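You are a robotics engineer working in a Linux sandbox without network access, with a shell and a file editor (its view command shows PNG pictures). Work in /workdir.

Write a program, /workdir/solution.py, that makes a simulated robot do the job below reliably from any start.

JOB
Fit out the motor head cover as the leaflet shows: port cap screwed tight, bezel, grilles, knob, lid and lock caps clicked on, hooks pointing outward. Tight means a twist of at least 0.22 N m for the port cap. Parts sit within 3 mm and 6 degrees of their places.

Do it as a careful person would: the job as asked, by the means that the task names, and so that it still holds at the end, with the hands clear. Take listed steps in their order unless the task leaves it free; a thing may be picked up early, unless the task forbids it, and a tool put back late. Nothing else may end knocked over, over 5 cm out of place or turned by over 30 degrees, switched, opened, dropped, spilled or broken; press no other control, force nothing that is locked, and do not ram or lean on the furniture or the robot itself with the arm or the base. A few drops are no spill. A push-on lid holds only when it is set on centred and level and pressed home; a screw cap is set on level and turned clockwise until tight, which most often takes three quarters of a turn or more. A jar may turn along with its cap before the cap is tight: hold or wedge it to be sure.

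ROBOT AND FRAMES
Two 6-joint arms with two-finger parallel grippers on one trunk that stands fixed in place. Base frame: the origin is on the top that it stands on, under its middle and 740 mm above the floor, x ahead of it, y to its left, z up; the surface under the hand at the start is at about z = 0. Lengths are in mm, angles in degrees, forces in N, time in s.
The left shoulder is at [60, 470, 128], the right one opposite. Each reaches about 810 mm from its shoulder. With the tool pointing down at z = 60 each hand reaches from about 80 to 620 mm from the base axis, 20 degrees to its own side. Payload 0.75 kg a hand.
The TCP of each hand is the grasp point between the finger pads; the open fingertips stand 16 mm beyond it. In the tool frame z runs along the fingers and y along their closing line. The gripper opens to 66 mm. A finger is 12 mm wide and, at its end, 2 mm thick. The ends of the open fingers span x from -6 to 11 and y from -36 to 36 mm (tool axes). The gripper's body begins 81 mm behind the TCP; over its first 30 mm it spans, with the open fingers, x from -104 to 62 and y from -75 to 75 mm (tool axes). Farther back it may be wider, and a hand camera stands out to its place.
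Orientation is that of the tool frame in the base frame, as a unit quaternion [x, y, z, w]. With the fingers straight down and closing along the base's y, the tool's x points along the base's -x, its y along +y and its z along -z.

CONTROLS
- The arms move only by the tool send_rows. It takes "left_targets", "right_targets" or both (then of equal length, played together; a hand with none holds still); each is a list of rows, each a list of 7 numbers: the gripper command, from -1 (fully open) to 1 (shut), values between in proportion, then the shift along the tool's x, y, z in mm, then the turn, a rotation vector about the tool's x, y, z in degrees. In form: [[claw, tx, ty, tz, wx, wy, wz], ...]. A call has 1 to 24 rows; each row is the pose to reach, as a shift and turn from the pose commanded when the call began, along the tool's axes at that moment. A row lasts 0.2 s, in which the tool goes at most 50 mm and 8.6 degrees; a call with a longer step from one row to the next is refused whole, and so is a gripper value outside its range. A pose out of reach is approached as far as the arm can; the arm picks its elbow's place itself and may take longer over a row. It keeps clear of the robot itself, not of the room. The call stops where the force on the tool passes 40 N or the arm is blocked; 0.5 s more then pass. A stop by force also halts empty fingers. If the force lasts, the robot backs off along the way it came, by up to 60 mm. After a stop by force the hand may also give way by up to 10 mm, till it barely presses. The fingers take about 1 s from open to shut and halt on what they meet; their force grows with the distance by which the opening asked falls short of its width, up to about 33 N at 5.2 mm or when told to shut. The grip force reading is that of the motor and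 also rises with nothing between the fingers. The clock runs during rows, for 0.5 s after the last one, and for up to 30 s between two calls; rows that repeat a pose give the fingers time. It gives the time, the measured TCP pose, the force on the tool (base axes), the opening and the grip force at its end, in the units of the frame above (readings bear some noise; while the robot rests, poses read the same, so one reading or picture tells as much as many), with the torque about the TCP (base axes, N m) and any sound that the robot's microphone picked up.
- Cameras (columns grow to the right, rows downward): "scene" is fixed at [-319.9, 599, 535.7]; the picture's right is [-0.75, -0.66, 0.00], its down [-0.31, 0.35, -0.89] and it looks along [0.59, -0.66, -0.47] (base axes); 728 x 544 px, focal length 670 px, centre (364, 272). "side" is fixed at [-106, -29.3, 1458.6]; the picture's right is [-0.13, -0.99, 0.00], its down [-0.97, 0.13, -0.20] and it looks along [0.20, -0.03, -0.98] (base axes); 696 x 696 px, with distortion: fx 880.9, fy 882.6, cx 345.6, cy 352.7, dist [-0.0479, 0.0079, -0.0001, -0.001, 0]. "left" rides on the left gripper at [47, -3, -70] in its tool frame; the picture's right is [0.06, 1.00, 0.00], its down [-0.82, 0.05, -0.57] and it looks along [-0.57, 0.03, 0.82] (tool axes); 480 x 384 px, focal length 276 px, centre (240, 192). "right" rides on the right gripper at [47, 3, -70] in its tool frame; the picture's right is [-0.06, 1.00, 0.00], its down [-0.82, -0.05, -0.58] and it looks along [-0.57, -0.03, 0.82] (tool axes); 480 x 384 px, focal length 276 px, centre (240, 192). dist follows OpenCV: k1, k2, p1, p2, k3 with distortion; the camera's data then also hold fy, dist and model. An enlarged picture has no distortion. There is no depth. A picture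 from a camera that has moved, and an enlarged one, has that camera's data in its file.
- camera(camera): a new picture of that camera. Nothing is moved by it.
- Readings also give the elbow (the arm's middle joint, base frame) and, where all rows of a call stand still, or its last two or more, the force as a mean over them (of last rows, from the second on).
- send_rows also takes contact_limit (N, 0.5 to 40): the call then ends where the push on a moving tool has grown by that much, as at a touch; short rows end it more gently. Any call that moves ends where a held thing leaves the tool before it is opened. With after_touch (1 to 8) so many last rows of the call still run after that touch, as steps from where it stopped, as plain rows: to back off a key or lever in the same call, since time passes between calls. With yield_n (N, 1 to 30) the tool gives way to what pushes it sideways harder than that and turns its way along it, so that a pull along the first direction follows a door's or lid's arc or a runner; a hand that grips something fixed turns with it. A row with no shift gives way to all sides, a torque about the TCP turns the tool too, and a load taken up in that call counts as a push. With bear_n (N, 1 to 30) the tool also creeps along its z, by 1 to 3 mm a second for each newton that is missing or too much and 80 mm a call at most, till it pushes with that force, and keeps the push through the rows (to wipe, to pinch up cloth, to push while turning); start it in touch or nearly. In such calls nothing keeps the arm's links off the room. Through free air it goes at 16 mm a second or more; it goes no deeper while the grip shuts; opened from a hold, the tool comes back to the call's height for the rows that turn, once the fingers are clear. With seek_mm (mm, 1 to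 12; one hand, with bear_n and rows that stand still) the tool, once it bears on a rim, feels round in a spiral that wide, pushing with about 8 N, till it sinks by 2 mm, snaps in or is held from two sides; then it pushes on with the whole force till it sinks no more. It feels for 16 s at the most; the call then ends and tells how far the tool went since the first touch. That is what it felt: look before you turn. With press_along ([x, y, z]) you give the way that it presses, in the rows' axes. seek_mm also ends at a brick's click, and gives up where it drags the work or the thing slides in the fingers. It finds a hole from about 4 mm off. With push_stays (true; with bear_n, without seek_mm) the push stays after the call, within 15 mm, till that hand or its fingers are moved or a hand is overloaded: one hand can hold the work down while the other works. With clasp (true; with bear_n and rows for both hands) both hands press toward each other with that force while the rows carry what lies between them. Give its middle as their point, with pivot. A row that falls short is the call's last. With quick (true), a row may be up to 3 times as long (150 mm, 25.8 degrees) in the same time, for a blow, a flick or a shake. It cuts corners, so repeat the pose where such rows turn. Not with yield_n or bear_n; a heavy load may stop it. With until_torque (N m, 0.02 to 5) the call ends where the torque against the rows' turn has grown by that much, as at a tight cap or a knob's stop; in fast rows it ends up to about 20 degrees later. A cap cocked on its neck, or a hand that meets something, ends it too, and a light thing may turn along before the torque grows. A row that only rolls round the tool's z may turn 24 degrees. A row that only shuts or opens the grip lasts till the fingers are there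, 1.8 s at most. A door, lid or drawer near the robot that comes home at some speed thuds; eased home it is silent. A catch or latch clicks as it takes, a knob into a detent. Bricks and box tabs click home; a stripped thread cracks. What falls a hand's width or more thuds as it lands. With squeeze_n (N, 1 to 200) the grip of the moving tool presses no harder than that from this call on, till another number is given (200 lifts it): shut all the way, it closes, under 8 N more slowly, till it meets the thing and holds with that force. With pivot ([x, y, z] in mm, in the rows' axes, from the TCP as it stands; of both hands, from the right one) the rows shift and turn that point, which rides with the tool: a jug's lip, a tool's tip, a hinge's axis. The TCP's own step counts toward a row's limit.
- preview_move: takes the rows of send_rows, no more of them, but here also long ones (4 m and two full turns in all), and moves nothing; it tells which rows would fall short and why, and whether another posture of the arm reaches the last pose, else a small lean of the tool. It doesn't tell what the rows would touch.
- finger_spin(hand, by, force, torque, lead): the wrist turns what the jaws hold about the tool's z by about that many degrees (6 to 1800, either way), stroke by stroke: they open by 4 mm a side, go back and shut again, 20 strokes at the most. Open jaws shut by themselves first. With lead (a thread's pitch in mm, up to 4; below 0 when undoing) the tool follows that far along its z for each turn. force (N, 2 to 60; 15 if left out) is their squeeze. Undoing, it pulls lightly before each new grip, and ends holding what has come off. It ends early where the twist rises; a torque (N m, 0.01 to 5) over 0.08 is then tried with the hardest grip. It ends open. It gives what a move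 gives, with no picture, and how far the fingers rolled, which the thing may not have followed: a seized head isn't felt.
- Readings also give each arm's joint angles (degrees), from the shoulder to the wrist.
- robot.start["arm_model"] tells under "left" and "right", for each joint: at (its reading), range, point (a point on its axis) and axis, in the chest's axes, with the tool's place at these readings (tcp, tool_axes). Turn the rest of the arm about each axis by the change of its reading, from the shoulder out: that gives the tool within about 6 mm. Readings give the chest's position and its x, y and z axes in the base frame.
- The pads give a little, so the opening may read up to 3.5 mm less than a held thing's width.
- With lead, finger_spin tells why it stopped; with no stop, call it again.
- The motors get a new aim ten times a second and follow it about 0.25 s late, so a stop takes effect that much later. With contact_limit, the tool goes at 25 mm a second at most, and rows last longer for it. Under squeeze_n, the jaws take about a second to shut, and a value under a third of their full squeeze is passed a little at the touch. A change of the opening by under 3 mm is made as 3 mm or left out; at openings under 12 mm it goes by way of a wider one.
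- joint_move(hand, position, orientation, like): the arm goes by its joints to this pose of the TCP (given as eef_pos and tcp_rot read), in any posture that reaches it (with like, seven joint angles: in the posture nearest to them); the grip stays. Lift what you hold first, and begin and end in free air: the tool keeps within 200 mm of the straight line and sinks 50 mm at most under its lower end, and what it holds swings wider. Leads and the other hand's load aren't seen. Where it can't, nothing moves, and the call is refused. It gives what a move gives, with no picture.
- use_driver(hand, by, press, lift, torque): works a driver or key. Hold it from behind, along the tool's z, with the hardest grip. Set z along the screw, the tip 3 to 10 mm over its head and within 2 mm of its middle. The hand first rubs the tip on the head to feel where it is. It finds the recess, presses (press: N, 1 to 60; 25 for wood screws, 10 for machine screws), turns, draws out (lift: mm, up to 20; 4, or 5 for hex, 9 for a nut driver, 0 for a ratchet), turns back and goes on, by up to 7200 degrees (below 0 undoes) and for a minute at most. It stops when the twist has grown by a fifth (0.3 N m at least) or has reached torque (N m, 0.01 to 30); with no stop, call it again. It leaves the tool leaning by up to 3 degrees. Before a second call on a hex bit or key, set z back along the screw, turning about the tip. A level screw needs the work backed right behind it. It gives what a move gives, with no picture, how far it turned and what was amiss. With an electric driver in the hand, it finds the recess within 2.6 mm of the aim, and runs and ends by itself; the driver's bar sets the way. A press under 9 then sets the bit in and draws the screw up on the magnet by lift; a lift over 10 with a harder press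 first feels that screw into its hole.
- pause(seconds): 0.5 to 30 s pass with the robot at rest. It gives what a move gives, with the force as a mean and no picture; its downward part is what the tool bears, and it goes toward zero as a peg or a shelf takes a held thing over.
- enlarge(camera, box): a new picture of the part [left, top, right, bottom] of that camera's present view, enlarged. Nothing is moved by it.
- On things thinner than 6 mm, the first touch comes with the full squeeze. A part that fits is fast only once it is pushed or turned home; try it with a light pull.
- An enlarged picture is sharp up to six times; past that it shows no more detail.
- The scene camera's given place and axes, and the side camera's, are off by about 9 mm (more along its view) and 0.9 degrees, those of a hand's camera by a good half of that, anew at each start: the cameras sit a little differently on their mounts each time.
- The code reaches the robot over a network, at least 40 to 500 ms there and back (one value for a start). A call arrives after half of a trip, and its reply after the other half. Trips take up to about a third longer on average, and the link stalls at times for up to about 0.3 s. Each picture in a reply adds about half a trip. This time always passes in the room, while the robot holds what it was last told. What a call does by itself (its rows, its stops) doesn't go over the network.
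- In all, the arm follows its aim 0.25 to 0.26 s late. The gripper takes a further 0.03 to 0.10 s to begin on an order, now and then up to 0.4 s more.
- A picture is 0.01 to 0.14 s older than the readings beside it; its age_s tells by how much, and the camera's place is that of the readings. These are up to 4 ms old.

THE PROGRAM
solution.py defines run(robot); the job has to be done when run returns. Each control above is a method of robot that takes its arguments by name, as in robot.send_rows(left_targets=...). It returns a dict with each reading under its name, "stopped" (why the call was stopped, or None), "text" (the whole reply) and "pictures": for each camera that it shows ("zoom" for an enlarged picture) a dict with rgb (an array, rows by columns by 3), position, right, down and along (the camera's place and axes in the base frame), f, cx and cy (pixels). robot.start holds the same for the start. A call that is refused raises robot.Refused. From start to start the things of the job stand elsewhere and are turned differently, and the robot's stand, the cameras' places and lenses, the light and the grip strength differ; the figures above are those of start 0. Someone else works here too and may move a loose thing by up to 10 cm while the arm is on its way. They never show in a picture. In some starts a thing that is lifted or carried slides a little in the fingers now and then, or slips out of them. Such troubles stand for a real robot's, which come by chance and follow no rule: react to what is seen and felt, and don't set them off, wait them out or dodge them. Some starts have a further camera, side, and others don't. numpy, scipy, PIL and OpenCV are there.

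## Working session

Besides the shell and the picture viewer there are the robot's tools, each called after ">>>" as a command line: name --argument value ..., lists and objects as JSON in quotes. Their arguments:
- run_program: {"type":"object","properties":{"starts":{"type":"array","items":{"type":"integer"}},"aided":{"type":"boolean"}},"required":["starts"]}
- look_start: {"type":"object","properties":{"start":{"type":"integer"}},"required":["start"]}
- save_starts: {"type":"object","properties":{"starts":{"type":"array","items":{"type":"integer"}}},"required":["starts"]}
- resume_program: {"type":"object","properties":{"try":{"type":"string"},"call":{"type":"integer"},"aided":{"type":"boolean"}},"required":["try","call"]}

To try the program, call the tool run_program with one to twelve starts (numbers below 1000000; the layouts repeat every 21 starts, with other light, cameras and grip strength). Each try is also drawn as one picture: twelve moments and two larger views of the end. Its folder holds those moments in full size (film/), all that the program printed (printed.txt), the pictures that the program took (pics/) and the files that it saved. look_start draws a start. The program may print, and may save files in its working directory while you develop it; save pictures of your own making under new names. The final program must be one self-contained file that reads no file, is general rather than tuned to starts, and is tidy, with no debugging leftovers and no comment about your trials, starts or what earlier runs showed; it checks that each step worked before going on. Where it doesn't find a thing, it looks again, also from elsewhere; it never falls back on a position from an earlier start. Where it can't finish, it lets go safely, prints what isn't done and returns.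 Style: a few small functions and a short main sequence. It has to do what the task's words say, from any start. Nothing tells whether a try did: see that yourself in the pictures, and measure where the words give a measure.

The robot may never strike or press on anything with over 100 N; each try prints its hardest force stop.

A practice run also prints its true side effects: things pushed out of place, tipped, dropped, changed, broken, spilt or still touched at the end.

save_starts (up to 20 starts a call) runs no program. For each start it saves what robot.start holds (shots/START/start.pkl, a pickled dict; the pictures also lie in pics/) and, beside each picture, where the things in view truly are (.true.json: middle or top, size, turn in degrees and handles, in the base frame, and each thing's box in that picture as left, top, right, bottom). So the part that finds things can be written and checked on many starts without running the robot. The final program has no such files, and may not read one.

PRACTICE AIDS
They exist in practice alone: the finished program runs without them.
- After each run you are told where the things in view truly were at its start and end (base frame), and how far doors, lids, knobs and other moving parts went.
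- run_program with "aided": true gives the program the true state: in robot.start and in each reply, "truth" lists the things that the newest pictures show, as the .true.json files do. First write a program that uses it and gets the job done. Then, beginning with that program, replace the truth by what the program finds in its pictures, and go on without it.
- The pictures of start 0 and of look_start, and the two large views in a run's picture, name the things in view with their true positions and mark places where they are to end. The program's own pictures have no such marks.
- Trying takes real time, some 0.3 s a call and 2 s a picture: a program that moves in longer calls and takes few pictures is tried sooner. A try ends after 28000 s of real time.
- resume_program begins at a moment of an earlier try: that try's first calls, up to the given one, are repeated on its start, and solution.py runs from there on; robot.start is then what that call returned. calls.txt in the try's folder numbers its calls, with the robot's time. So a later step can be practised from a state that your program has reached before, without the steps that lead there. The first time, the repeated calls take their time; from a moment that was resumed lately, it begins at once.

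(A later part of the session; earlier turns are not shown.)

View /workdir/pics/m.png

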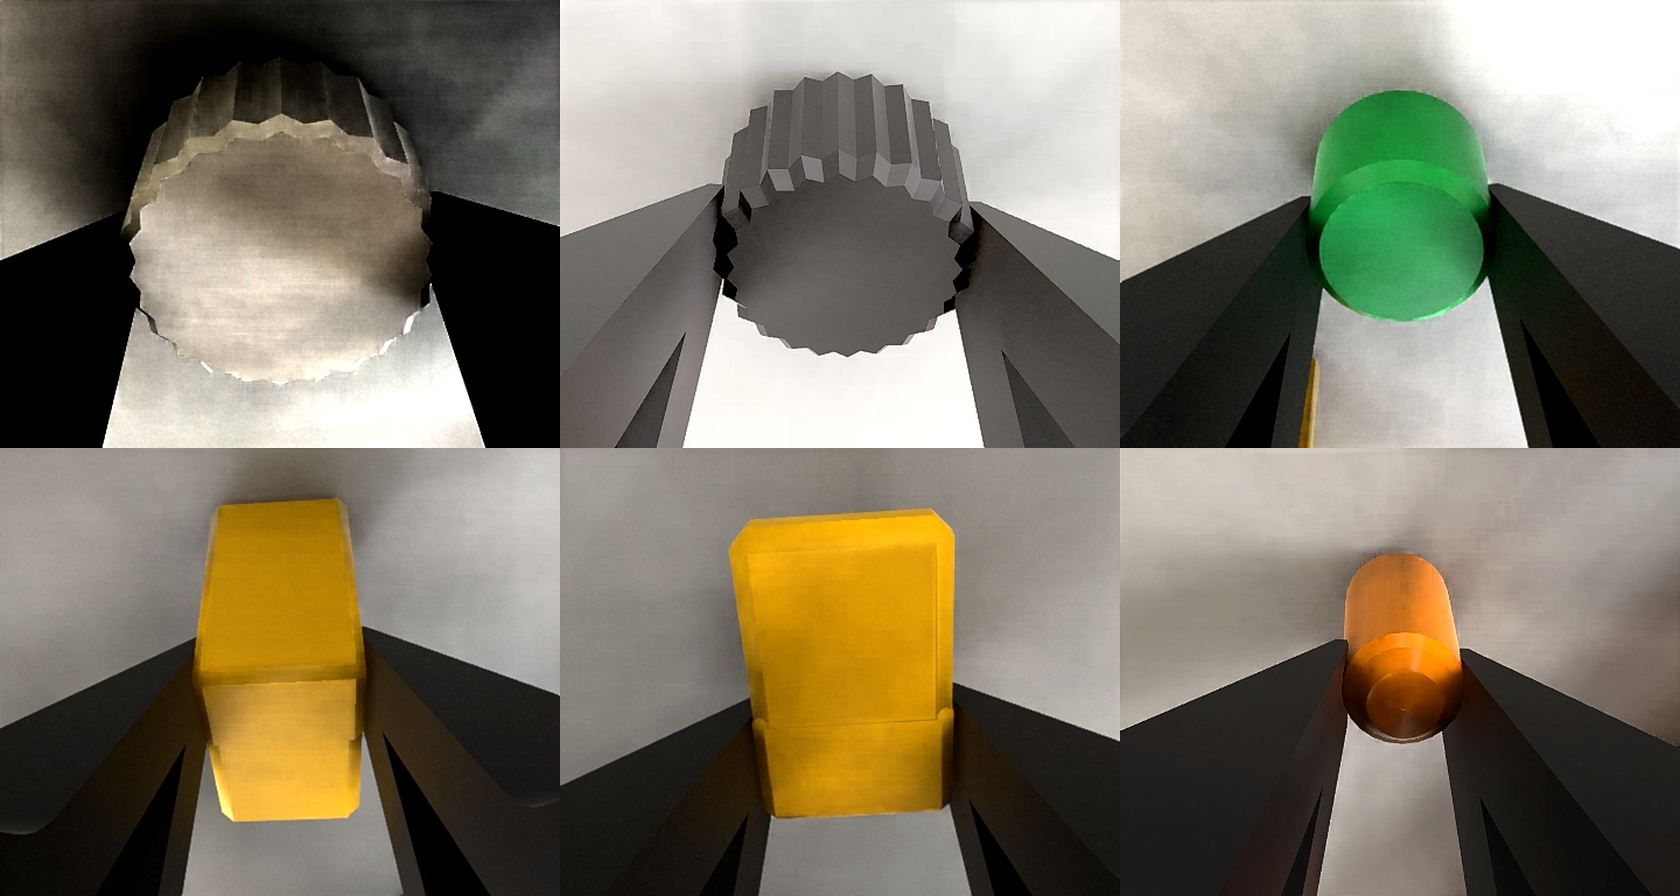

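```bash
cd /workdir && wc -l src/*.py dev/*.py | tail -60 && cat src/a_geometry.py src/b_models.py
```

```text
   187 src/a_geometry.py
   129 src/b_models.py
   148 src/c_vision.py
   202 src/d_arm.py
    66 src/e_world.py
   123 src/f_calibrate.py
   153 src/g_find.py
    75 src/h_plan.py
    60 dev/base0.py
     4 dev/build.py
    46 dev/bundle.py
    34 dev/bundle2.py
    53 dev/cover.py
    15 dev/covfit.py
    26 dev/fingers.py
    30 dev/hooks.py
    14 dev/jid.py
    33 dev/kin.py
    30 dev/kin2.py
    43 dev/lib.py
    65 dev/parts.py
    57 dev/parts2.py
     9 dev/show.py
    16 dev/t1.py
     9 dev/t10.py
    15 dev/t11.py
     7 dev/t12.py
     8 dev/t13.py
     5 dev/t14.py
    23 dev/t2.py
    21 dev/t3.py
    18 dev/t4.py
     3 dev/t5.py
    12 dev/t6.py
     8 dev/t7.py
    13 dev/t8.py
     6 dev/t9.py
    10 dev/util.py
    23 dev/x1.py
    43 dev/x2.py
    24 dev/x3.py
    76 dev/x4.py
    14 dev/x5.py
  1956 total
"""Fits out the motor head cover with two soft arms, guided by their hand cameras.

Poses are 4 x 4 matrices, lengths mm, angles degrees.  The world's frame lies on the bench under the middle of the
cover, with x toward the port; a part's frame lies in the middle of its foot, with the world's axes when it is fitted.
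"""
import functools
import itertools
from dataclasses import dataclass, field

import cv2
import numpy as np
from scipy.optimize import least_squares
from scipy.spatial import ConvexHull
from scipy.spatial.transform import Rotation

norm = np.linalg.norm


# ---------------------------------------------------------------- poses

def shift(x=0., y=0., z=0.):
    pose = np.eye(4)
    pose[:3, 3] = x, y, z
    return pose


def turn(axis, angle):
    i, j = {'x': (1, 2), 'y': (2, 0), 'z': (0, 1)}[axis]
    c, s = np.cos(np.radians(angle)), np.sin(np.radians(angle))
    pose = np.eye(4)
    pose[i, i], pose[i, j], pose[j, i], pose[j, j] = c, -s, s, c
    return pose


def inv(pose):
    out = np.eye(4)
    out[:3, :3] = pose[:3, :3].T
    out[:3, 3] = -pose[:3, 3] @ pose[:3, :3]
    return out


def to_pose(vector):
    """The pose of a shift and a rotation vector."""
    pose = shift(*vector[:3])
    pose[:3, :3] = cv2.Rodrigues(np.radians(np.asarray(vector[3:], float)))[0]
    return pose


def to_vector(pose):
    return np.r_[pose[:3, 3], Rotation.from_matrix(pose[:3, :3]).as_rotvec(degrees=True)]


def apply(pose, points):
    return np.asarray(points, float) @ pose[:3, :3].T + pose[:3, 3]


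def yaw_of(pose):
    return np.degrees(np.arctan2(pose[1, 0] - pose[0, 1], pose[0, 0] + pose[1, 1]))


def tilt_of(pose):
    return np.degrees(np.arccos(np.clip(pose[2, 2], -1, 1)))


def wrap(angle, period=360.):
    return (angle + period / 2) % period - period / 2


def doubt(sigmas, frame=np.eye(4)):
    """Columns of likely small motions, from their sizes along and about the axes of a frame."""
    axes, origin = frame[:3, :3], frame[:3, 3]
    swing = np.radians(np.cross(origin, axes.T).T)
    return np.block([[axes, swing], [np.zeros((3, 3)), axes]]) * np.asarray(sigmas, float)


# ---------------------------------------------------------------- shapes

def rect(dx, dy, z, x=0., y=0.):
    return np.array([[x + i * dx / 2, y + j * dy / 2, z] for i, j in ((1, 1), (-1, 1), (-1, -1), (1, -1))])


def circle(r, z, x=0., y=0., n=32):
    a = np.arange(n) * 2 * np.pi / n
    r = r * (1 + (np.pi / n) ** 2 / 3)
    return np.c_[x + r * np.cos(a), y + r * np.sin(a), np.full(n, float(z))]


def box(dx, dy, z0, z1, bevel=0., x=0., y=0.):
    b = 2 * bevel
    levels = [(dx - b, dy - b, z0), (dx - b, dy - b, z1)]
    if bevel:
        levels += [(dx - i, dy - b + i, z) for i in (0, b) for z in (z0 + bevel, z1 - bevel)]
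    return np.vstack([rect(*level, x, y) for level in levels])


def lathe(*profile, x=0., y=0., n=32):
    return np.vstack([circle(r, z, x, y, n) for r, z in profile])


def planes_of(corners):
    return np.unique(ConvexHull(corners).equations.round(5), axis=0).astype('f4')


def crossing(planes, points, eye):
    """Where the rays from the points (0) to the eye (1) enter and leave a convex body."""
    start = points @ planes[:, :3].T + planes[:, 3]
    rate = planes[:, :3] @ eye + planes[:, 3] - start
    at = -start / np.where(np.abs(rate) < 1e-6, 1e-6, rate)
    return np.where(rate <= -1e-6, at, -9).max(1), np.where(rate > -1e-6, at, 9).min(1)


class Shape:
    """A body as a camera sees it: convex solids with holes that hide things, and edges to look for."""
    UP = np.array([0., 0., 1.])

    def __init__(self):
        self.solids, self.hulls, self.corners, self.edges = [], [], np.zeros((0, 3)), np.zeros((0, 14))

    def add_edges(self, a, b, left, right, smooth=0., width=0.):
        columns = np.broadcast_arrays(a, b, left, right)
        self.edges = np.vstack([self.edges, np.c_[np.hstack(columns), smooth + 0 * a[:, 0], width + 0 * a[:, 0]]])
        return self

    def solid(self, corners, drawn=True):
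        centre = (corners.min(0) + corners.max(0)) / 2
        self.solids.append((planes_of(corners), [], centre, norm(corners - centre, axis=1).max()))
        self.hulls.append(corners)
        self.corners = np.vstack(self.hulls)
        if not drawn:
            return self
        hull = ConvexHull(corners)
        face, side = np.nonzero(hull.neighbors > np.arange(len(hull.simplices))[:, None])
        left, right = hull.equations[face, :3], hull.equations[hull.neighbors[face, side], :3]
        a, b = (corners[hull.simplices[face, (side + k) % 3]] for k in (1, 2))
        flat = (left * right).sum(1)
        real = flat < 0.9999
        return self.add_edges(a[real], b[real], left[real], right[real], flat[real] > 0.92)

    def hole(self, rim, depth, drawn=True):
        """Cuts a hole down into the last solid."""
        self.solids[-1][1].append(planes_of(np.vstack([rim + self.UP, rim - self.UP * depth])))
        return self.line(rim) if drawn else self

    def line(self, loop, width=0.):
        """A closed line seen from above: a step in colour or, with a width, a bright rim."""
        return self.add_edges(loop, np.roll(loop, -1, 0), self.UP, self.UP, width=width)

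    def hides(self, points, eye, margin=-0.1):
        points, eye = points.astype('f4'), eye.astype('f4')
        hidden = np.zeros(len(points), bool)
        rays = (eye - points) / norm(eye - points, axis=1)[:, None]
        grow = np.float32([0, 0, 0, margin])
        for planes, holes, centre, radius in self.solids:
            along = rays @ (centre - eye)
            near = np.nonzero((norm(centre - eye) ** 2 - along ** 2 < (radius + margin + 1) ** 2) & ~hidden)[0]
            if len(near):
                enter, leave = crossing(planes - grow, points[near], eye)
                enter, leave = np.maximum(enter, 0), np.minimum(leave, 1)
                hit = leave > enter
                for hole in holes:
                    first, last = crossing(hole + grow, points[near], eye)
                    hit &= (first > enter) | (last < leave)
                hidden[near] = hit
        return hidden

    def distance(self, points, most=60.):
        """How far each point is outside at the least, holes taken as filled."""
        gaps = np.full(len(points), most)
        for planes, _, centre, radius in self.solids:
            near = norm(points - centre, axis=1) < radius + most
            gaps[near] = np.minimum(gaps[near], (points[near] @ planes[:, :3].T + planes[:, 3]).max(1))
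        return gaps

    def outline(self, eye, spacing):
        """Points on the edges seen from the eye, an angle apart, with the edges' directions and widths."""
        a, b, left, right = (self.edges[:, k:k + 3] for k in (0, 3, 6, 9))
        view = eye - (a + b) / 2
        front, other = (left * view).sum(1) > 0, (right * view).sum(1) > 0
        shown = np.where(self.edges[:, 12] > 0, front ^ other, front | other)
        length = shown * norm(np.cross(b - a, view), axis=1) / (view * view).sum(1)
        ends = np.cumsum(length)
        marks = np.arange(spacing / 2, ends[-1], spacing)
        k = np.searchsorted(ends, marks)
        points = b[k] + (a - b)[k] * ((ends[k] - marks) / length[k])[:, None]
        seen = ~self.hides(points, eye)
        k = k[seen]
        return points[seen], (b - a)[k] / norm((b - a)[k], axis=1)[:, None], self.edges[k, 13]


# ---------------------------------------------------------------- the hand, the cover and the parts

def peg(radius, z0, z1, bevel, **where):
    return lathe((radius, z0), (radius, z1 - bevel), (radius - bevel, z1), **where)


def fluted(radius, height, bevel, depth):
    """A chamfered cap with 24 ribs."""
    shape = Shape().solid(peg(radius - depth - .1, 0, height, bevel), False)
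    rings = [circle(r, z, n=48) - circle(depth, 0, n=48) * (np.arange(48) % 2)[:, None]
             for r, z in ((radius, 0), (radius, height - bevel), (radius - bevel, height))]
    outward = np.cross(np.roll(rings[0], -1, 0) - rings[0], Shape.UP)
    for ring, facing in zip(rings, (outward, outward + Shape.UP * norm(outward[0]), Shape.UP)):
        shape.add_edges(ring, np.roll(ring, -1, 0), facing, facing)
    return shape


@functools.lru_cache
def fingers(opening):
    tip, root, carriage = rect(10.1, .55, 16, 3.85, .28), rect(35.8, 15.3, -30, .8, 11.85), rect(56, 18.5, -47, 3, 14.8)
    shape = Shape()
    for side in (1, -1):
        shape.solid((np.vstack([tip, root]) + [0, opening / 2, 0]) * [1, side, 1])
        shape.solid((np.vstack([root, carriage, carriage - [0, 0, 12]]) + [0, opening / 2, 0]) * [1, side, 1], False)
    shape.edges = shape.edges[(shape.edges[:, [2, 5]] > 0).any(1)]
    shape.edges[:, 12] = 1
    return shape


def cover_shape():
    shape = Shape().line(circle(134.3, DECK, n=96))
    sockets = [(30.8, 22.8, 9.4, ROW, 63), (30.8, 22.8, 9.4, ROW, 35), (30.8, 28.8, 9.4, ROW, -17),
               (38.8, 38.8, 9.4, ROW, -55)]
    for side in (1, -1):
        sockets += [(42.55, 58.5, 10.4, 52, 62 * side), (25.1, 17.4, 16.4, 0, 117 * side)]
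        shape.solid(lathe((5, DECK), (5, DECK + 18), y=80 * side), False)
        shape.solid(lathe((5, DECK + 18), (3.8, DECK + 19.5), y=80 * side))
    for dx, dy, height, x, y in sockets:
        shape.solid(box(dx + 2, dy + 2, DECK, DECK + height - .5, 0, x, y), False)
        shape.hole(rect(dx - 2, dy - 2, DECK + height, x, y), height + 1, False)
        shape.line(rect(dx, dy, DECK + height - .4, x, y), 2.)
    for radius, wall, height, x, y in (7.43, 2., 9.4, ROW, 11), (15.4, 2.5, 20.3, 100, 0):
        shape.solid(lathe((radius + wall / 2, DECK), (radius + wall / 2, DECK + height - .5), x=x, y=y, n=16), False)
        shape.line(circle(radius, DECK + height - .2, x, y), wall)
    return shape


def switch_shape():
    shape = Shape().solid(box(28, 20, 0, 20, 1))
    for side in (1, -1):
        shape.solid(apply(shift(5 * side, 0, 26) @ turn('y', -10 * side), box(11.2, 14.8, -5, 0, 1)))
    return shape


def outlet_shape():
    shape = Shape().solid(box(36, 36, 0, 16, 1.2)).solid(peg(16, 16, 30, 1.2))
    return shape.line(circle(2.4, 30, 0, 9.5, 12)).line(circle(2.4, 30, 0, -9.5, 12))


def grille_shape():
    shape = Shape().solid(box(50, 66, 0, 24, .4))
    for x in (-15.75, -5.25, 5.25, 15.75):
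        shape.line(rect(7.3, 61.5, 24, x))
    return shape


def bezel_shape():
    shape = Shape().solid(box(50, 162, 0, 21, .4))
    for rim in (rect(28.8, 20.8, 21, 0, 63), rect(28.8, 20.8, 21, 0, 35), circle(6.4, 21, 0, 11, 20),
                circle(5.4, 21, 0, -17, 20), circle(16.4, 21, 0, -55)):
        shape.hole(rim, 25)
    return shape


def handle_shape():
    shape = Shape().solid(box(23.6, 131.6, 42.3, 60, 3.6))
    for side in (1, -1):
        shape.solid(box(20, 14, 2, 46, 1.5, 0, 58.6 * side))
        shape.solid(box(24, 28, 0, 8, .3, 0, 79 * side)).hole(circle(5.2, 8, 0, 80 * side, 20), 12)
    return shape


@dataclass(eq=False)
class Kind:
    name: str
    shape: Shape
    width: float        # between the fingers, which close along its x
    grip: float         # the height at which the fingers' ends take it
    period: float       # the turn after which it looks the same; 0 for a round part
    paint: int          # its telling colour
    share: float        # how much of it is seen in that colour, at the least

    def height(self):
        return self.shape.corners[:, 2].max()

    def radius(self):
        return norm(self.shape.corners[:, :2], axis=1).max()


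PLAIN, DARK, RED, YELLOW, GREEN, BLUE = range(6)
DECK, ROW = 55., -72.
COVER = cover_shape()
COVER_BODY = Shape().solid(lathe((152, 0), (150, 20), (140, DECK - 4), (135, DECK))).solid(lathe((165, 0), (163, 4)))
POLE = Shape().solid(lathe((56, 0), (56, 45), (38, 110), n=16)).solid(np.vstack([circle(26, 110), circle(60, 700, -140)]))
ARM_BASE = Shape().solid(lathe((104, 0), (104, 20), n=16)).solid(lathe((70, 0), (70, 80), (50, 160), n=16))
ARM_BASE.solid(box(130, 110, 0, 45, 0, -135))
LEAFLET = Shape().solid(np.vstack([rect(192, 425, 0, 96), rect(10, 425, 266, 146)]))
UNSEEN_LEAFLET = Shape().solid(np.vstack([rect(200, 700, 0, 270), rect(50, 700, 290, 330)]))
SEAL = Kind('seal', Shape().solid(peg(23, 0, 9, .8)).hole(circle(17.3, 9), 12), 46, 3, 0, RED, .35)
CAP = Kind('port cap', Shape().solid(peg(21.5, 0, 22, 1.5)), 43, 9, 0, PLAIN, .85)
FILTER = Kind('filter', Shape().solid(box(39, 55, 0, 20, .8)).line(rect(33.5, 49.5, 20)), 39, 14, 180, GREEN, .12)
GRILLE = Kind('grille', grille_shape(), 50, 12, 180, PLAIN, .3)
RED_SWITCH = Kind('red switch', switch_shape(), 28, 14, 180, RED, .2)
GREEN_SWITCH = Kind('green switch', switch_shape(), 28, 14, 180, GREEN, .2)
LENS = Kind('lens', Shape().solid(lathe((6, 0), (6, 21), (3.6, 23.3), (.1, 24))), 12, 15, 0, YELLOW, .5)
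CONTROLLER = Kind('controller', Shape().solid(box(28, 26, 0, 16, 1.1)).solid(peg(5, 16, 21, .8, n=20))
                  .solid(peg(3, 21, 32, .8, n=20)), 28, 12, 180, BLUE, .6)
OUTLET = Kind('outlet', outlet_shape(), 36, 12, 180, PLAIN, .8)
BEZEL = Kind('bezel', bezel_shape(), 50, 11, 360, RED, .6)
KNOB = Kind('knob', Shape().solid(peg(12.6, 0, 16, 1.5)), 25, 7, 0, DARK, .6)
LID = Kind('lid', Shape().solid(peg(19.5, 0, 14, 1.5)), 39, 6, 0, BLUE, .8)
HANDLE = Kind('handle', handle_shape(), 24, 49, 180, RED, .6)
LOCK = Kind('lock cap', Shape().solid(peg(10, 0, 18, 1.5)), 20, 9, 0, GREEN, .8)
HOOK = Kind('hook', Shape().solid(box(22, 14, 0, 42, 1.3)).solid(box(21.5, 22, 35, 41.95, 1.3, 0, -15)), 22, 28, 360, YELLOW, .7)
KINDS = (SEAL, CAP, FILTER, GRILLE, RED_SWITCH, GREEN_SWITCH, LENS, CONTROLLER, OUTLET, BEZEL, KNOB, LID, HANDLE, LOCK, HOOK)
```

```bash
cd /workdir && cat src/c_vision.py src/d_arm.py
```

```text
# ---------------------------------------------------------------- fitting shapes to pictures

class Picture:
    def __init__(self, data):
        self.f, self.centre = data['f'], np.array([data['cx'], data['cy']]) - 0.5
        self.pose = shift(*data['position'])
        self.pose[:3, :3] = Rotation.from_matrix(np.c_[data['right'], data['down'], data['along']]).as_matrix()
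        self.rgb = cv2.GaussianBlur(np.asarray(data['rgb'], 'f4'), (0, 0), 0.7)
        self.tone = 100 * np.log(self.rgb + 40)
        self.size = np.array(self.rgb.shape[1::-1])

    def project(self, points):
        """Pixels of points given in the camera's frame."""
        return self.centre + self.f * points[..., :2] / np.maximum(points[..., 2:], 1.)

    def shows(self, pixels, border=3):
        return ((pixels > border) & (pixels < self.size - 1 - border)).all(-1)

    def silhouette(self, bodies, margin=0):
        """The pixels covered by shapes at poses in the camera's frame."""
        mask = np.zeros(self.size[::-1], 'u1')
        for points in (apply(pose, corners) for shape, pose, *_ in bodies for corners in shape.hulls):
            if (points[:, 2] > 15).sum() > 2:
                cv2.fillConvexPoly(mask, cv2.convexHull(self.project(points).clip(-2e4, 2e4).round().astype('i4')), 1)
        return cv2.dilate(mask, np.ones((2 * margin + 1,) * 2)) > 0

    def paint(self):
        """The colour of each pixel, from PLAIN to BLUE."""
        hue, purity, value = cv2.split(cv2.cvtColor((self.rgb / self.white).astype('f4'), cv2.COLOR_RGB2HSV))
        colour = np.array([RED, YELLOW, GREEN, BLUE, RED])[np.digitize(hue, (24, 90, 175, 280))]
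        return np.where((purity > .3) & (purity * value > .12), colour, np.where(value < .55, DARK, PLAIN))

    def grain(self):
        """The edges as vectors at twice their normal's angle, 0 to 1 long."""
        down, across = np.gradient(self.tone, axis=(0, 1))
        doubled = ((across + 1j * down) ** 2).mean(2)
        doubled /= np.abs(doubled) + 16
        return np.dstack([doubled.real, doubled.imag]).astype('f4')

    def edges_near(self, pixels, normals, widths, reach, keep=6):
        """Offsets and strengths (0 to 1) of the clearest steps or bright rims across each pixel."""
        steps = np.arange(-reach - 8, reach + 9, dtype=float)
        line = pixels[:, None] + steps[:, None] * normals[:, None]
        aside = 1.5 * normals[:, None, ::-1] * [1, -1]
        before, middle, after = (sample(self.tone, line + k * aside) for k in (-1, 0, 1))
        slope = np.gradient((before + middle + after) / 3, axis=1)
        signal = np.sqrt(3 * slope.var(2) + slope.mean(2) ** 2)
        skew = np.sqrt(((after - before) ** 2).mean(2)) / 3
        rims = np.nonzero(widths > 0)[0]
        if len(rims):
            rise = np.ascontiguousarray(slope[rims].mean(2))
            grid = np.stack(np.meshgrid(np.arange(len(steps)), np.arange(len(rims))), -1)
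            half = np.clip(widths[rims] / 2, 1.2, 7)[:, None, None] * [1, 0]
            signal[rims] = np.sqrt(sample(rise, grid - half).clip(0) * (-sample(rise, grid + half)).clip(0))
        low, peak, high = signal[:, 7:-9], signal[:, 8:-8], signal[:, 9:-7]
        clear = (peak - 1.5 * skew[:, 8:-8] - 0.3).clip(0) * ((peak > low) & (peak >= high))
        offsets = steps[8:-8] + ((high - low) / (2 * np.maximum(2 * peak - low - high, 1e-6))).clip(-.5, .5)
        best = np.argsort(-clear, axis=1)[:, :keep]
        clear = np.take_along_axis(clear, best, 1)
        return np.take_along_axis(offsets, best, 1).astype('f4'), (clear / (clear + 2.5)).astype('f4')


def sample(image, pixels):
    return cv2.remap(image, np.asarray(pixels, 'f4'), None, cv2.INTER_LINEAR, borderMode=cv2.BORDER_REPLICATE)


def in_view(picture, points, blockers):
    """Which points of the camera's frame lie in the picture and behind none of the (shape, pose, margin) blockers."""
    seen = picture.shows(picture.project(points)) & (points[:, 2] > 15)
    for shape, pose, margin in blockers:
        back = inv(pose)
        seen[seen] = ~shape.hides(apply(back, points[seen]), back[:3, 3], margin)
    return seen


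def trace(picture, shape, pose, blockers, most=500):
    """A shape's visible edge points: pixels, normals, widths, and how they move across with a motion of the shape."""
    points, along, widths = shape.outline(inv(pose)[:3, 3], 2.5 / picture.f)
    seen = np.nonzero(picture.shows(picture.project(apply(pose, points))))[0]
    seen = seen[::len(seen) // (2 * most) + 1]
    seen = seen[in_view(picture, apply(pose, points[seen]), blockers)]
    seen = seen[np.linspace(0, len(seen) - 1, min(most, len(seen))).astype(int)]
    points, spots = points[seen], apply(pose, points[seen])
    across = np.cross(spots, along[seen] @ pose[:3, :3].T)
    across /= np.maximum(norm(across[:, :2], axis=1), 1e-9)[:, None]
    pull = across @ pose[:3, :3] * (picture.f / spots[:, 2:])
    slopes = np.c_[pull, np.radians(np.cross(points, pull))]
    return picture.project(spots), across[:, :2], widths[seen] * norm(pull, axis=1), slopes


@dataclass
class Fit:
    pose: np.ndarray
    score: float = 0.       # the share of the visible edges that the picture bears out
    count: int = 0          # how many edge points were visible
    spread: np.ndarray = field(default_factory=lambda: 1e4 * np.eye(6))


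def match(slopes, offsets, strengths, guesses, origin, blurs):
    """Slides each guess toward the edges near it; gives the best one, its score and its information matrix."""
    slopes, unit = slopes.astype('f4'), np.eye(slopes.shape[1])
    worth = min(1., 60 / len(slopes))
    for blur in blurs:
        gaps = offsets - (guesses.astype('f4') @ slopes.T)[..., None]
        belief = strengths * np.exp(gaps * gaps * np.float32(-0.5 / blur ** 2))
        total = belief.sum(2) + 1e-9
        weight = total / (total + 0.25) * (worth / (0.6 * blur) ** 2)
        information = (slopes.T * weight[:, None]) @ slopes + unit
        push = (weight * (belief * gaps).sum(2) / total) @ slopes - (guesses + origin)
        guesses = guesses + np.linalg.solve(information, push[..., None])[..., 0]
    scores = belief.max(2).mean(1)
    best = np.argmax(scores - 0.003 * ((guesses + origin) ** 2).sum(1))
    return guesses[best], float(scores[best]), information[best]


def fit(picture, shape, pose, motions, blockers=(), tries=40):
    """Refines a shape's pose in the camera's frame; motions (see doubt) tell how far it may be off."""
    found, moved = Fit(pose), np.zeros(motions.shape[1])
    for stage in range(3):
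        pixels, normals, widths, slopes = trace(picture, shape, found.pose, blockers, (160, 260, 500)[stage])
        if len(pixels) < 12:
            return Fit(pose)
        slopes = slopes @ motions
        scatter = np.sqrt((slopes ** 2).sum(1).mean()) + 1e-6
        wide = (min(scatter, 18.), min(scatter, 2.5), 0.)[stage]
        guesses = np.random.default_rng(stage).normal(size=((tries, tries // 2 + 1, 1)[stage], len(moved)))
        if stage == 1:
            guesses = guesses @ np.linalg.cholesky(np.linalg.inv(information)).T
        guesses *= wide / (np.sqrt(((guesses @ slopes.T) ** 2).mean()) + 1e-9)
        guesses[0] = 0
        blurs = np.geomspace(*((max(wide / 2, 1.5), 1.2, 10), (1.3, 0.8, 6), (0.9, 0.7, 6))[stage])
        offsets, strengths = picture.edges_near(pixels, normals, widths, int(2.5 * wide) + 4, (6, 4, 3)[stage])
        step, score, information = match(slopes, offsets, strengths, guesses, moved, blurs)
        moved = moved + step
        found = Fit(found.pose @ screw(motions @ step), score, len(pixels),
                    motions @ np.linalg.solve(information, motions.T))
    return found


def screw(motion):
    """The pose that a steady motion (shift and turn at once) leads to."""
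    pose = to_pose(motion)
    pose[:3, 3] = to_pose(motion / 2)[:3, :3] @ motion[:3]
    return pose


# ---------------------------------------------------------------- the arms

DOWN = np.diag([-1., 1., -1., 1.])
TIP = np.array([3.85, 0., 16.])                         # between the fingers' ends, in the tool's frame
LIMITS = np.array([[-165, -95, 22, -150, 12, -168], [165, 66, 170, 150, 122, 168]])
STIFFNESS = np.array([2000, 3800, 3800, 800, 1300, 450])  # N mm for each degree that a joint is off its aim
PLAY = np.array([.36, .5, .25, .12, .15, .25])          # how far friction keeps a joint behind its aim
WEIGHTS = np.array([[0, 0, 0], [1030, 0, 3200], [0, 0, 2080], [0, 0, 0], [0, 0, 0], [-100, 0, 450]])  # N mm, link by link
MOUNTS = {'left': to_pose([47.38, -2.8, -70.3, -28.07, -26.46, 83.61]),
          'right': to_pose([47.38, 2.8, -70.3, -26.89, -28.53, 90.23])}


class Trouble(Exception):
    """Something did not go as planned."""


def links(q):
    """The frames of the joints in the shoulder's frame; the last is the tool's."""
    return list(itertools.accumulate((
        turn('z', q[0]), turn('y', q[1]), shift(60, 0, 300) @ turn('y', q[2]), turn('z', q[3]),
        shift(z=300) @ turn('y', q[4]), turn('z', q[5]) @ shift(z=199.75)), np.matmul))


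def solve_joints(tool, stretch=1.):
    """The joint angles, elbow up, for a pose in the shoulder's frame; as near as may be where it is too far."""
    wrist, upper, crook = apply(tool, [0, 0, -199.75]), np.hypot(300, 60), np.arctan2(60, 300)
    bend = np.arccos(np.clip((wrist @ wrist - upper ** 2 - 300 ** 2) / (600 * upper), -1, stretch))
    pitch = np.arctan2(np.hypot(*wrist[:2]), wrist[2]) - np.arctan2(300 * np.sin(bend), upper + 300 * np.cos(bend))
    q = np.degrees([np.arctan2(wrist[1], wrist[0]), pitch - crook, bend + crook])
    rest = turn('y', -q[1] - q[2]) @ turn('z', -q[0]) @ tool
    spins = np.degrees([np.arctan2(rest[1, 2], rest[0, 2]), np.arctan2(rest[2, 1], -rest[2, 0])])
    return np.array([*q, spins[0], tilt_of(rest), spins[1]])


def give(q, force, point, torque=(0, 0, 0)):
    """How far the joints yield to their weight and to a force at a point and a torque, in the shoulder's frame."""
    frames = np.array(links(q))
    weights = np.cumsum((frames[:, :3, :3] @ WEIGHTS[:, :, None])[::-1, :, 0], 0)[::-1]
    torques = np.cross(weights, [0, 0, -1]) + np.cross(point - frames[:, :3, 3], force) + torque
    return (torques * frames[range(6), :3, (2, 1, 1, 2, 1, 2)]).sum(1) / STIFFNESS


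def sag(q):
    return give(q, np.zeros(3), np.zeros(3))


def pointing(tip, heading, lean=0., roll=0.):
    """The tool's pose with the fingers' ends at tip, its camera looking toward the heading, the wrist leaning back."""
    return shift(*tip) @ turn('z', heading) @ turn('y', -lean) @ turn('x', roll) @ DOWN @ shift(*-TIP)


class Arm:
    def __init__(self, robot, hand):
        self.robot, self.hand, self.side = robot, hand, 1 if hand == 'left' else -1
        self.shoulder = shift(60, 470 * self.side, 128)
        self.model = Calibration(self.shoulder, MOUNTS[hand])
        self.claw, self.trim, self.white = -1., np.zeros(6), np.full(3, 200.)
        self.read(robot.start)
        self.aim = self.q

    def read(self, reply):
        pose = shift(*reply[self.hand + '_eef_pos'])
        pose[:3, :3] = Rotation.from_quat(reply[self.hand + '_tcp_rot']).as_matrix()
        self.q = solve_joints(inv(self.shoulder) @ pose)
        self.opening, self.reply = reply[self.hand + '_opening'], reply

    @property
    def tool(self):
        return self.model.tool(self.q)

    def joints(self, pose):
        return solve_joints(inv(self.model.base) @ pose, .965) - self.model.offsets

    def reaches(self, pose):
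        q = self.joints(pose)
        return (q > LIMITS[0]).all() and (q < LIMITS[1]).all() and q[2] + self.model.offsets[2] > 27

    def bearing(self, point):
        way = point[:2] - self.model.base[:2, 3]
        return np.degrees(np.arctan2(way[1], way[0]))

    def reset(self, q):
        """Moves by the joints, after which the commanded pose is known exactly."""
        pose = self.shoulder @ links(q)[-1]
        self.read(self.robot.joint_move(hand=self.hand, position=pose[:3, 3].tolist(),
                                        orientation=Rotation.from_matrix(pose[:3, :3]).as_quat().tolist()))
        self.aim = q

    def send(self, aims, **options):
        """Plays joint aims, one a row, with rows put between those that lie too far apart."""
        steps = []
        for before, after in zip([self.aim, *aims], aims):
            step = to_vector(inv(links(before)[-1]) @ links(after)[-1])
            count = int(max(norm(step[:3]) / 44, norm(step[3:]) / 7.6)) + 1
            steps += list(np.linspace(before, after, count + 1)[1:])
        for first in range(0, len(steps), 24):
            batch, back = steps[first:first + 24], inv(links(self.aim)[-1])
            rows = [[self.claw, *to_vector(back @ links(q)[-1]).round(4).tolist()] for q in batch]
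            self.read(self.robot.send_rows(**{self.hand + '_targets': rows}, **options))
            self.aim = batch[-1]
            if self.reply['stopped'] or 'out of reach' in self.reply['text']:
                self.aim = self.q
                raise Trouble(self.reply['stopped'] or 'a move fell short')

    def aims_along(self, path):
        """The aims that make the joints follow a path in spite of their weight and friction."""
        moves = np.diff([self.q, *path], axis=0)
        return [q - sag(q) + self.trim + PLAY * np.tanh(move / .15) for q, move in zip(path, moves)]

    def line(self, start, end, step=12.):
        """The joints along a straight line."""
        way = to_vector(inv(start) @ end)
        count = int(max(norm(way[:3]) / step, norm(way[3:]) / 5)) + 1
        return [self.joints(start @ to_pose(way * (k + 1) / count)) for k in range(count)]

    def swing(self, start, end):
        """The joints along an even turn of all of them, eased at both ends."""
        first, last = self.joints(start), self.joints(end)
        poses = [links(q)[-1] for q in np.linspace(first, last, 6)]
        steps = np.array([to_vector(inv(a) @ b) for a, b in zip(poses, poses[1:])])
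        count = int(5 * max(norm(steps[:, :3], axis=1).max() / 40, norm(steps[:, 3:], axis=1).max() / 7)) + 2
        pace = np.r_[.5, np.ones(count - 2), .5]
        return list(first + np.outer(np.cumsum(pace) / pace.sum(), last - first))

    def follow(self, path, **options):
        self.send(self.aims_along(path), **options)

    def settle(self, pose, size=1.):
        """Shakes the friction out of the joints about a pose, and learns from where they come to rest."""
        q = self.joints(pose)
        shake = size * np.array([.6, 1.3, .6, .3, .3, .5])
        self.send([q - sag(q) + self.trim + shake * k for k in (1.1, -.95, .8, -.7, .6, -.5, .4, 0)])
        self.trim = (self.trim + .5 * (q - self.q)).clip(-1, 1)

    def pushing(self, pose, force, point, torque=(0, 0, 0)):
        """The aim with which the tool, held at a pose, bears on a point with a force and a torque."""
        q, back = self.joints(pose), inv(self.model.base)
        extra = sag(q) - give(q, -back[:3, :3] @ force, apply(back, point), -back[:3, :3] @ torque)
        return q - sag(q) + self.trim + extra + PLAY * np.tanh(extra / PLAY)

    def set_opening(self, opening):
        self.claw = float(np.clip(1 - opening / 33, -1, 1))

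    def grip(self, opening, **options):
        self.set_opening(opening)
        self.send([self.aim], **options)

    def look(self, window=None):
        if window is None:
            reply = self.robot.camera(camera=self.hand)
        else:
            reply = self.robot.enlarge(camera=self.hand, box=[int(edge) for edge in window])
        picture = Picture(next(iter(reply['pictures'].values())))
        picture.q = self.q = solve_joints(inv(self.shoulder) @ picture.pose @ inv(MOUNTS[self.hand]))
        picture.pose, picture.opening = self.model.camera(self.q), round(self.opening, 1)
        picture.fingers, picture.white = (fingers(picture.opening), inv(self.model.mount), 1.), self.white
        return picture


class Calibration:
    """Where an arm's tool and camera truly are: the shoulder's pose, the joints' offsets and the camera's mount."""

    def __init__(self, base, mount, mount_doubt=np.zeros((6, 6))):
        self.first, self.sights, self.values, self.spread = (base, mount, mount_doubt), [], np.zeros(17), np.eye(17)
        self.base, self.offsets, self.mount = self.unpack(self.values)

    def unpack(self, values):
        base, mount, mount_doubt = self.first
        return (base @ to_pose(values[:6] * [25, 25, 3, .6, .6, 6]), np.r_[0, 2.5 * values[6:11]],
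                mount @ to_pose(mount_doubt @ values[11:]))

    def tool(self, q):
        return self.base @ links(q + self.offsets)[-1]

    def camera(self, q, values=None):
        base, offsets, mount = self.unpack(self.values if values is None else values)
        return base @ links(q + offsets)[-1] @ mount

    def slopes(self, q):
        """How the world seems to move, seen from a posture, with each value."""
        camera = self.camera(q)
        return np.array([to_vector(camera @ inv(self.camera(q, self.values + step))) for step in np.eye(17) * 1e-3]).T * 1e3

    def doubt(self, q):
        slopes = self.slopes(q)
        return np.linalg.cholesky(slopes @ self.spread @ slopes.T + np.diag([.5, .5, .5, .03, .03, .03]))

    def learn(self, q, found):
        """Takes in a fit of the cover."""
        floor = doubt([.15] * 3 + [.07] * 3, self.tool(q))
        self.sights.append((q, found.pose, np.linalg.inv(np.linalg.cholesky(found.spread + floor @ floor.T))))
        for _ in range(3 if len(self.sights) < 6 else 1):
            information, push = np.eye(17), -self.values
            for q, seen, whiten in self.sights:
                gap, slopes = whiten @ to_vector(self.camera(q) @ seen), whiten @ self.slopes(q)
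                weight = 1 if len(self.sights) < 10 else 1 / max(1, norm(gap) / 4)
                information, push = information + weight * slopes.T @ slopes, push + weight * gap @ slopes
            self.spread = np.linalg.inv(information)
            self.values = self.values + self.spread @ push
        self.base, self.offsets, self.mount = self.unpack(self.values)
```

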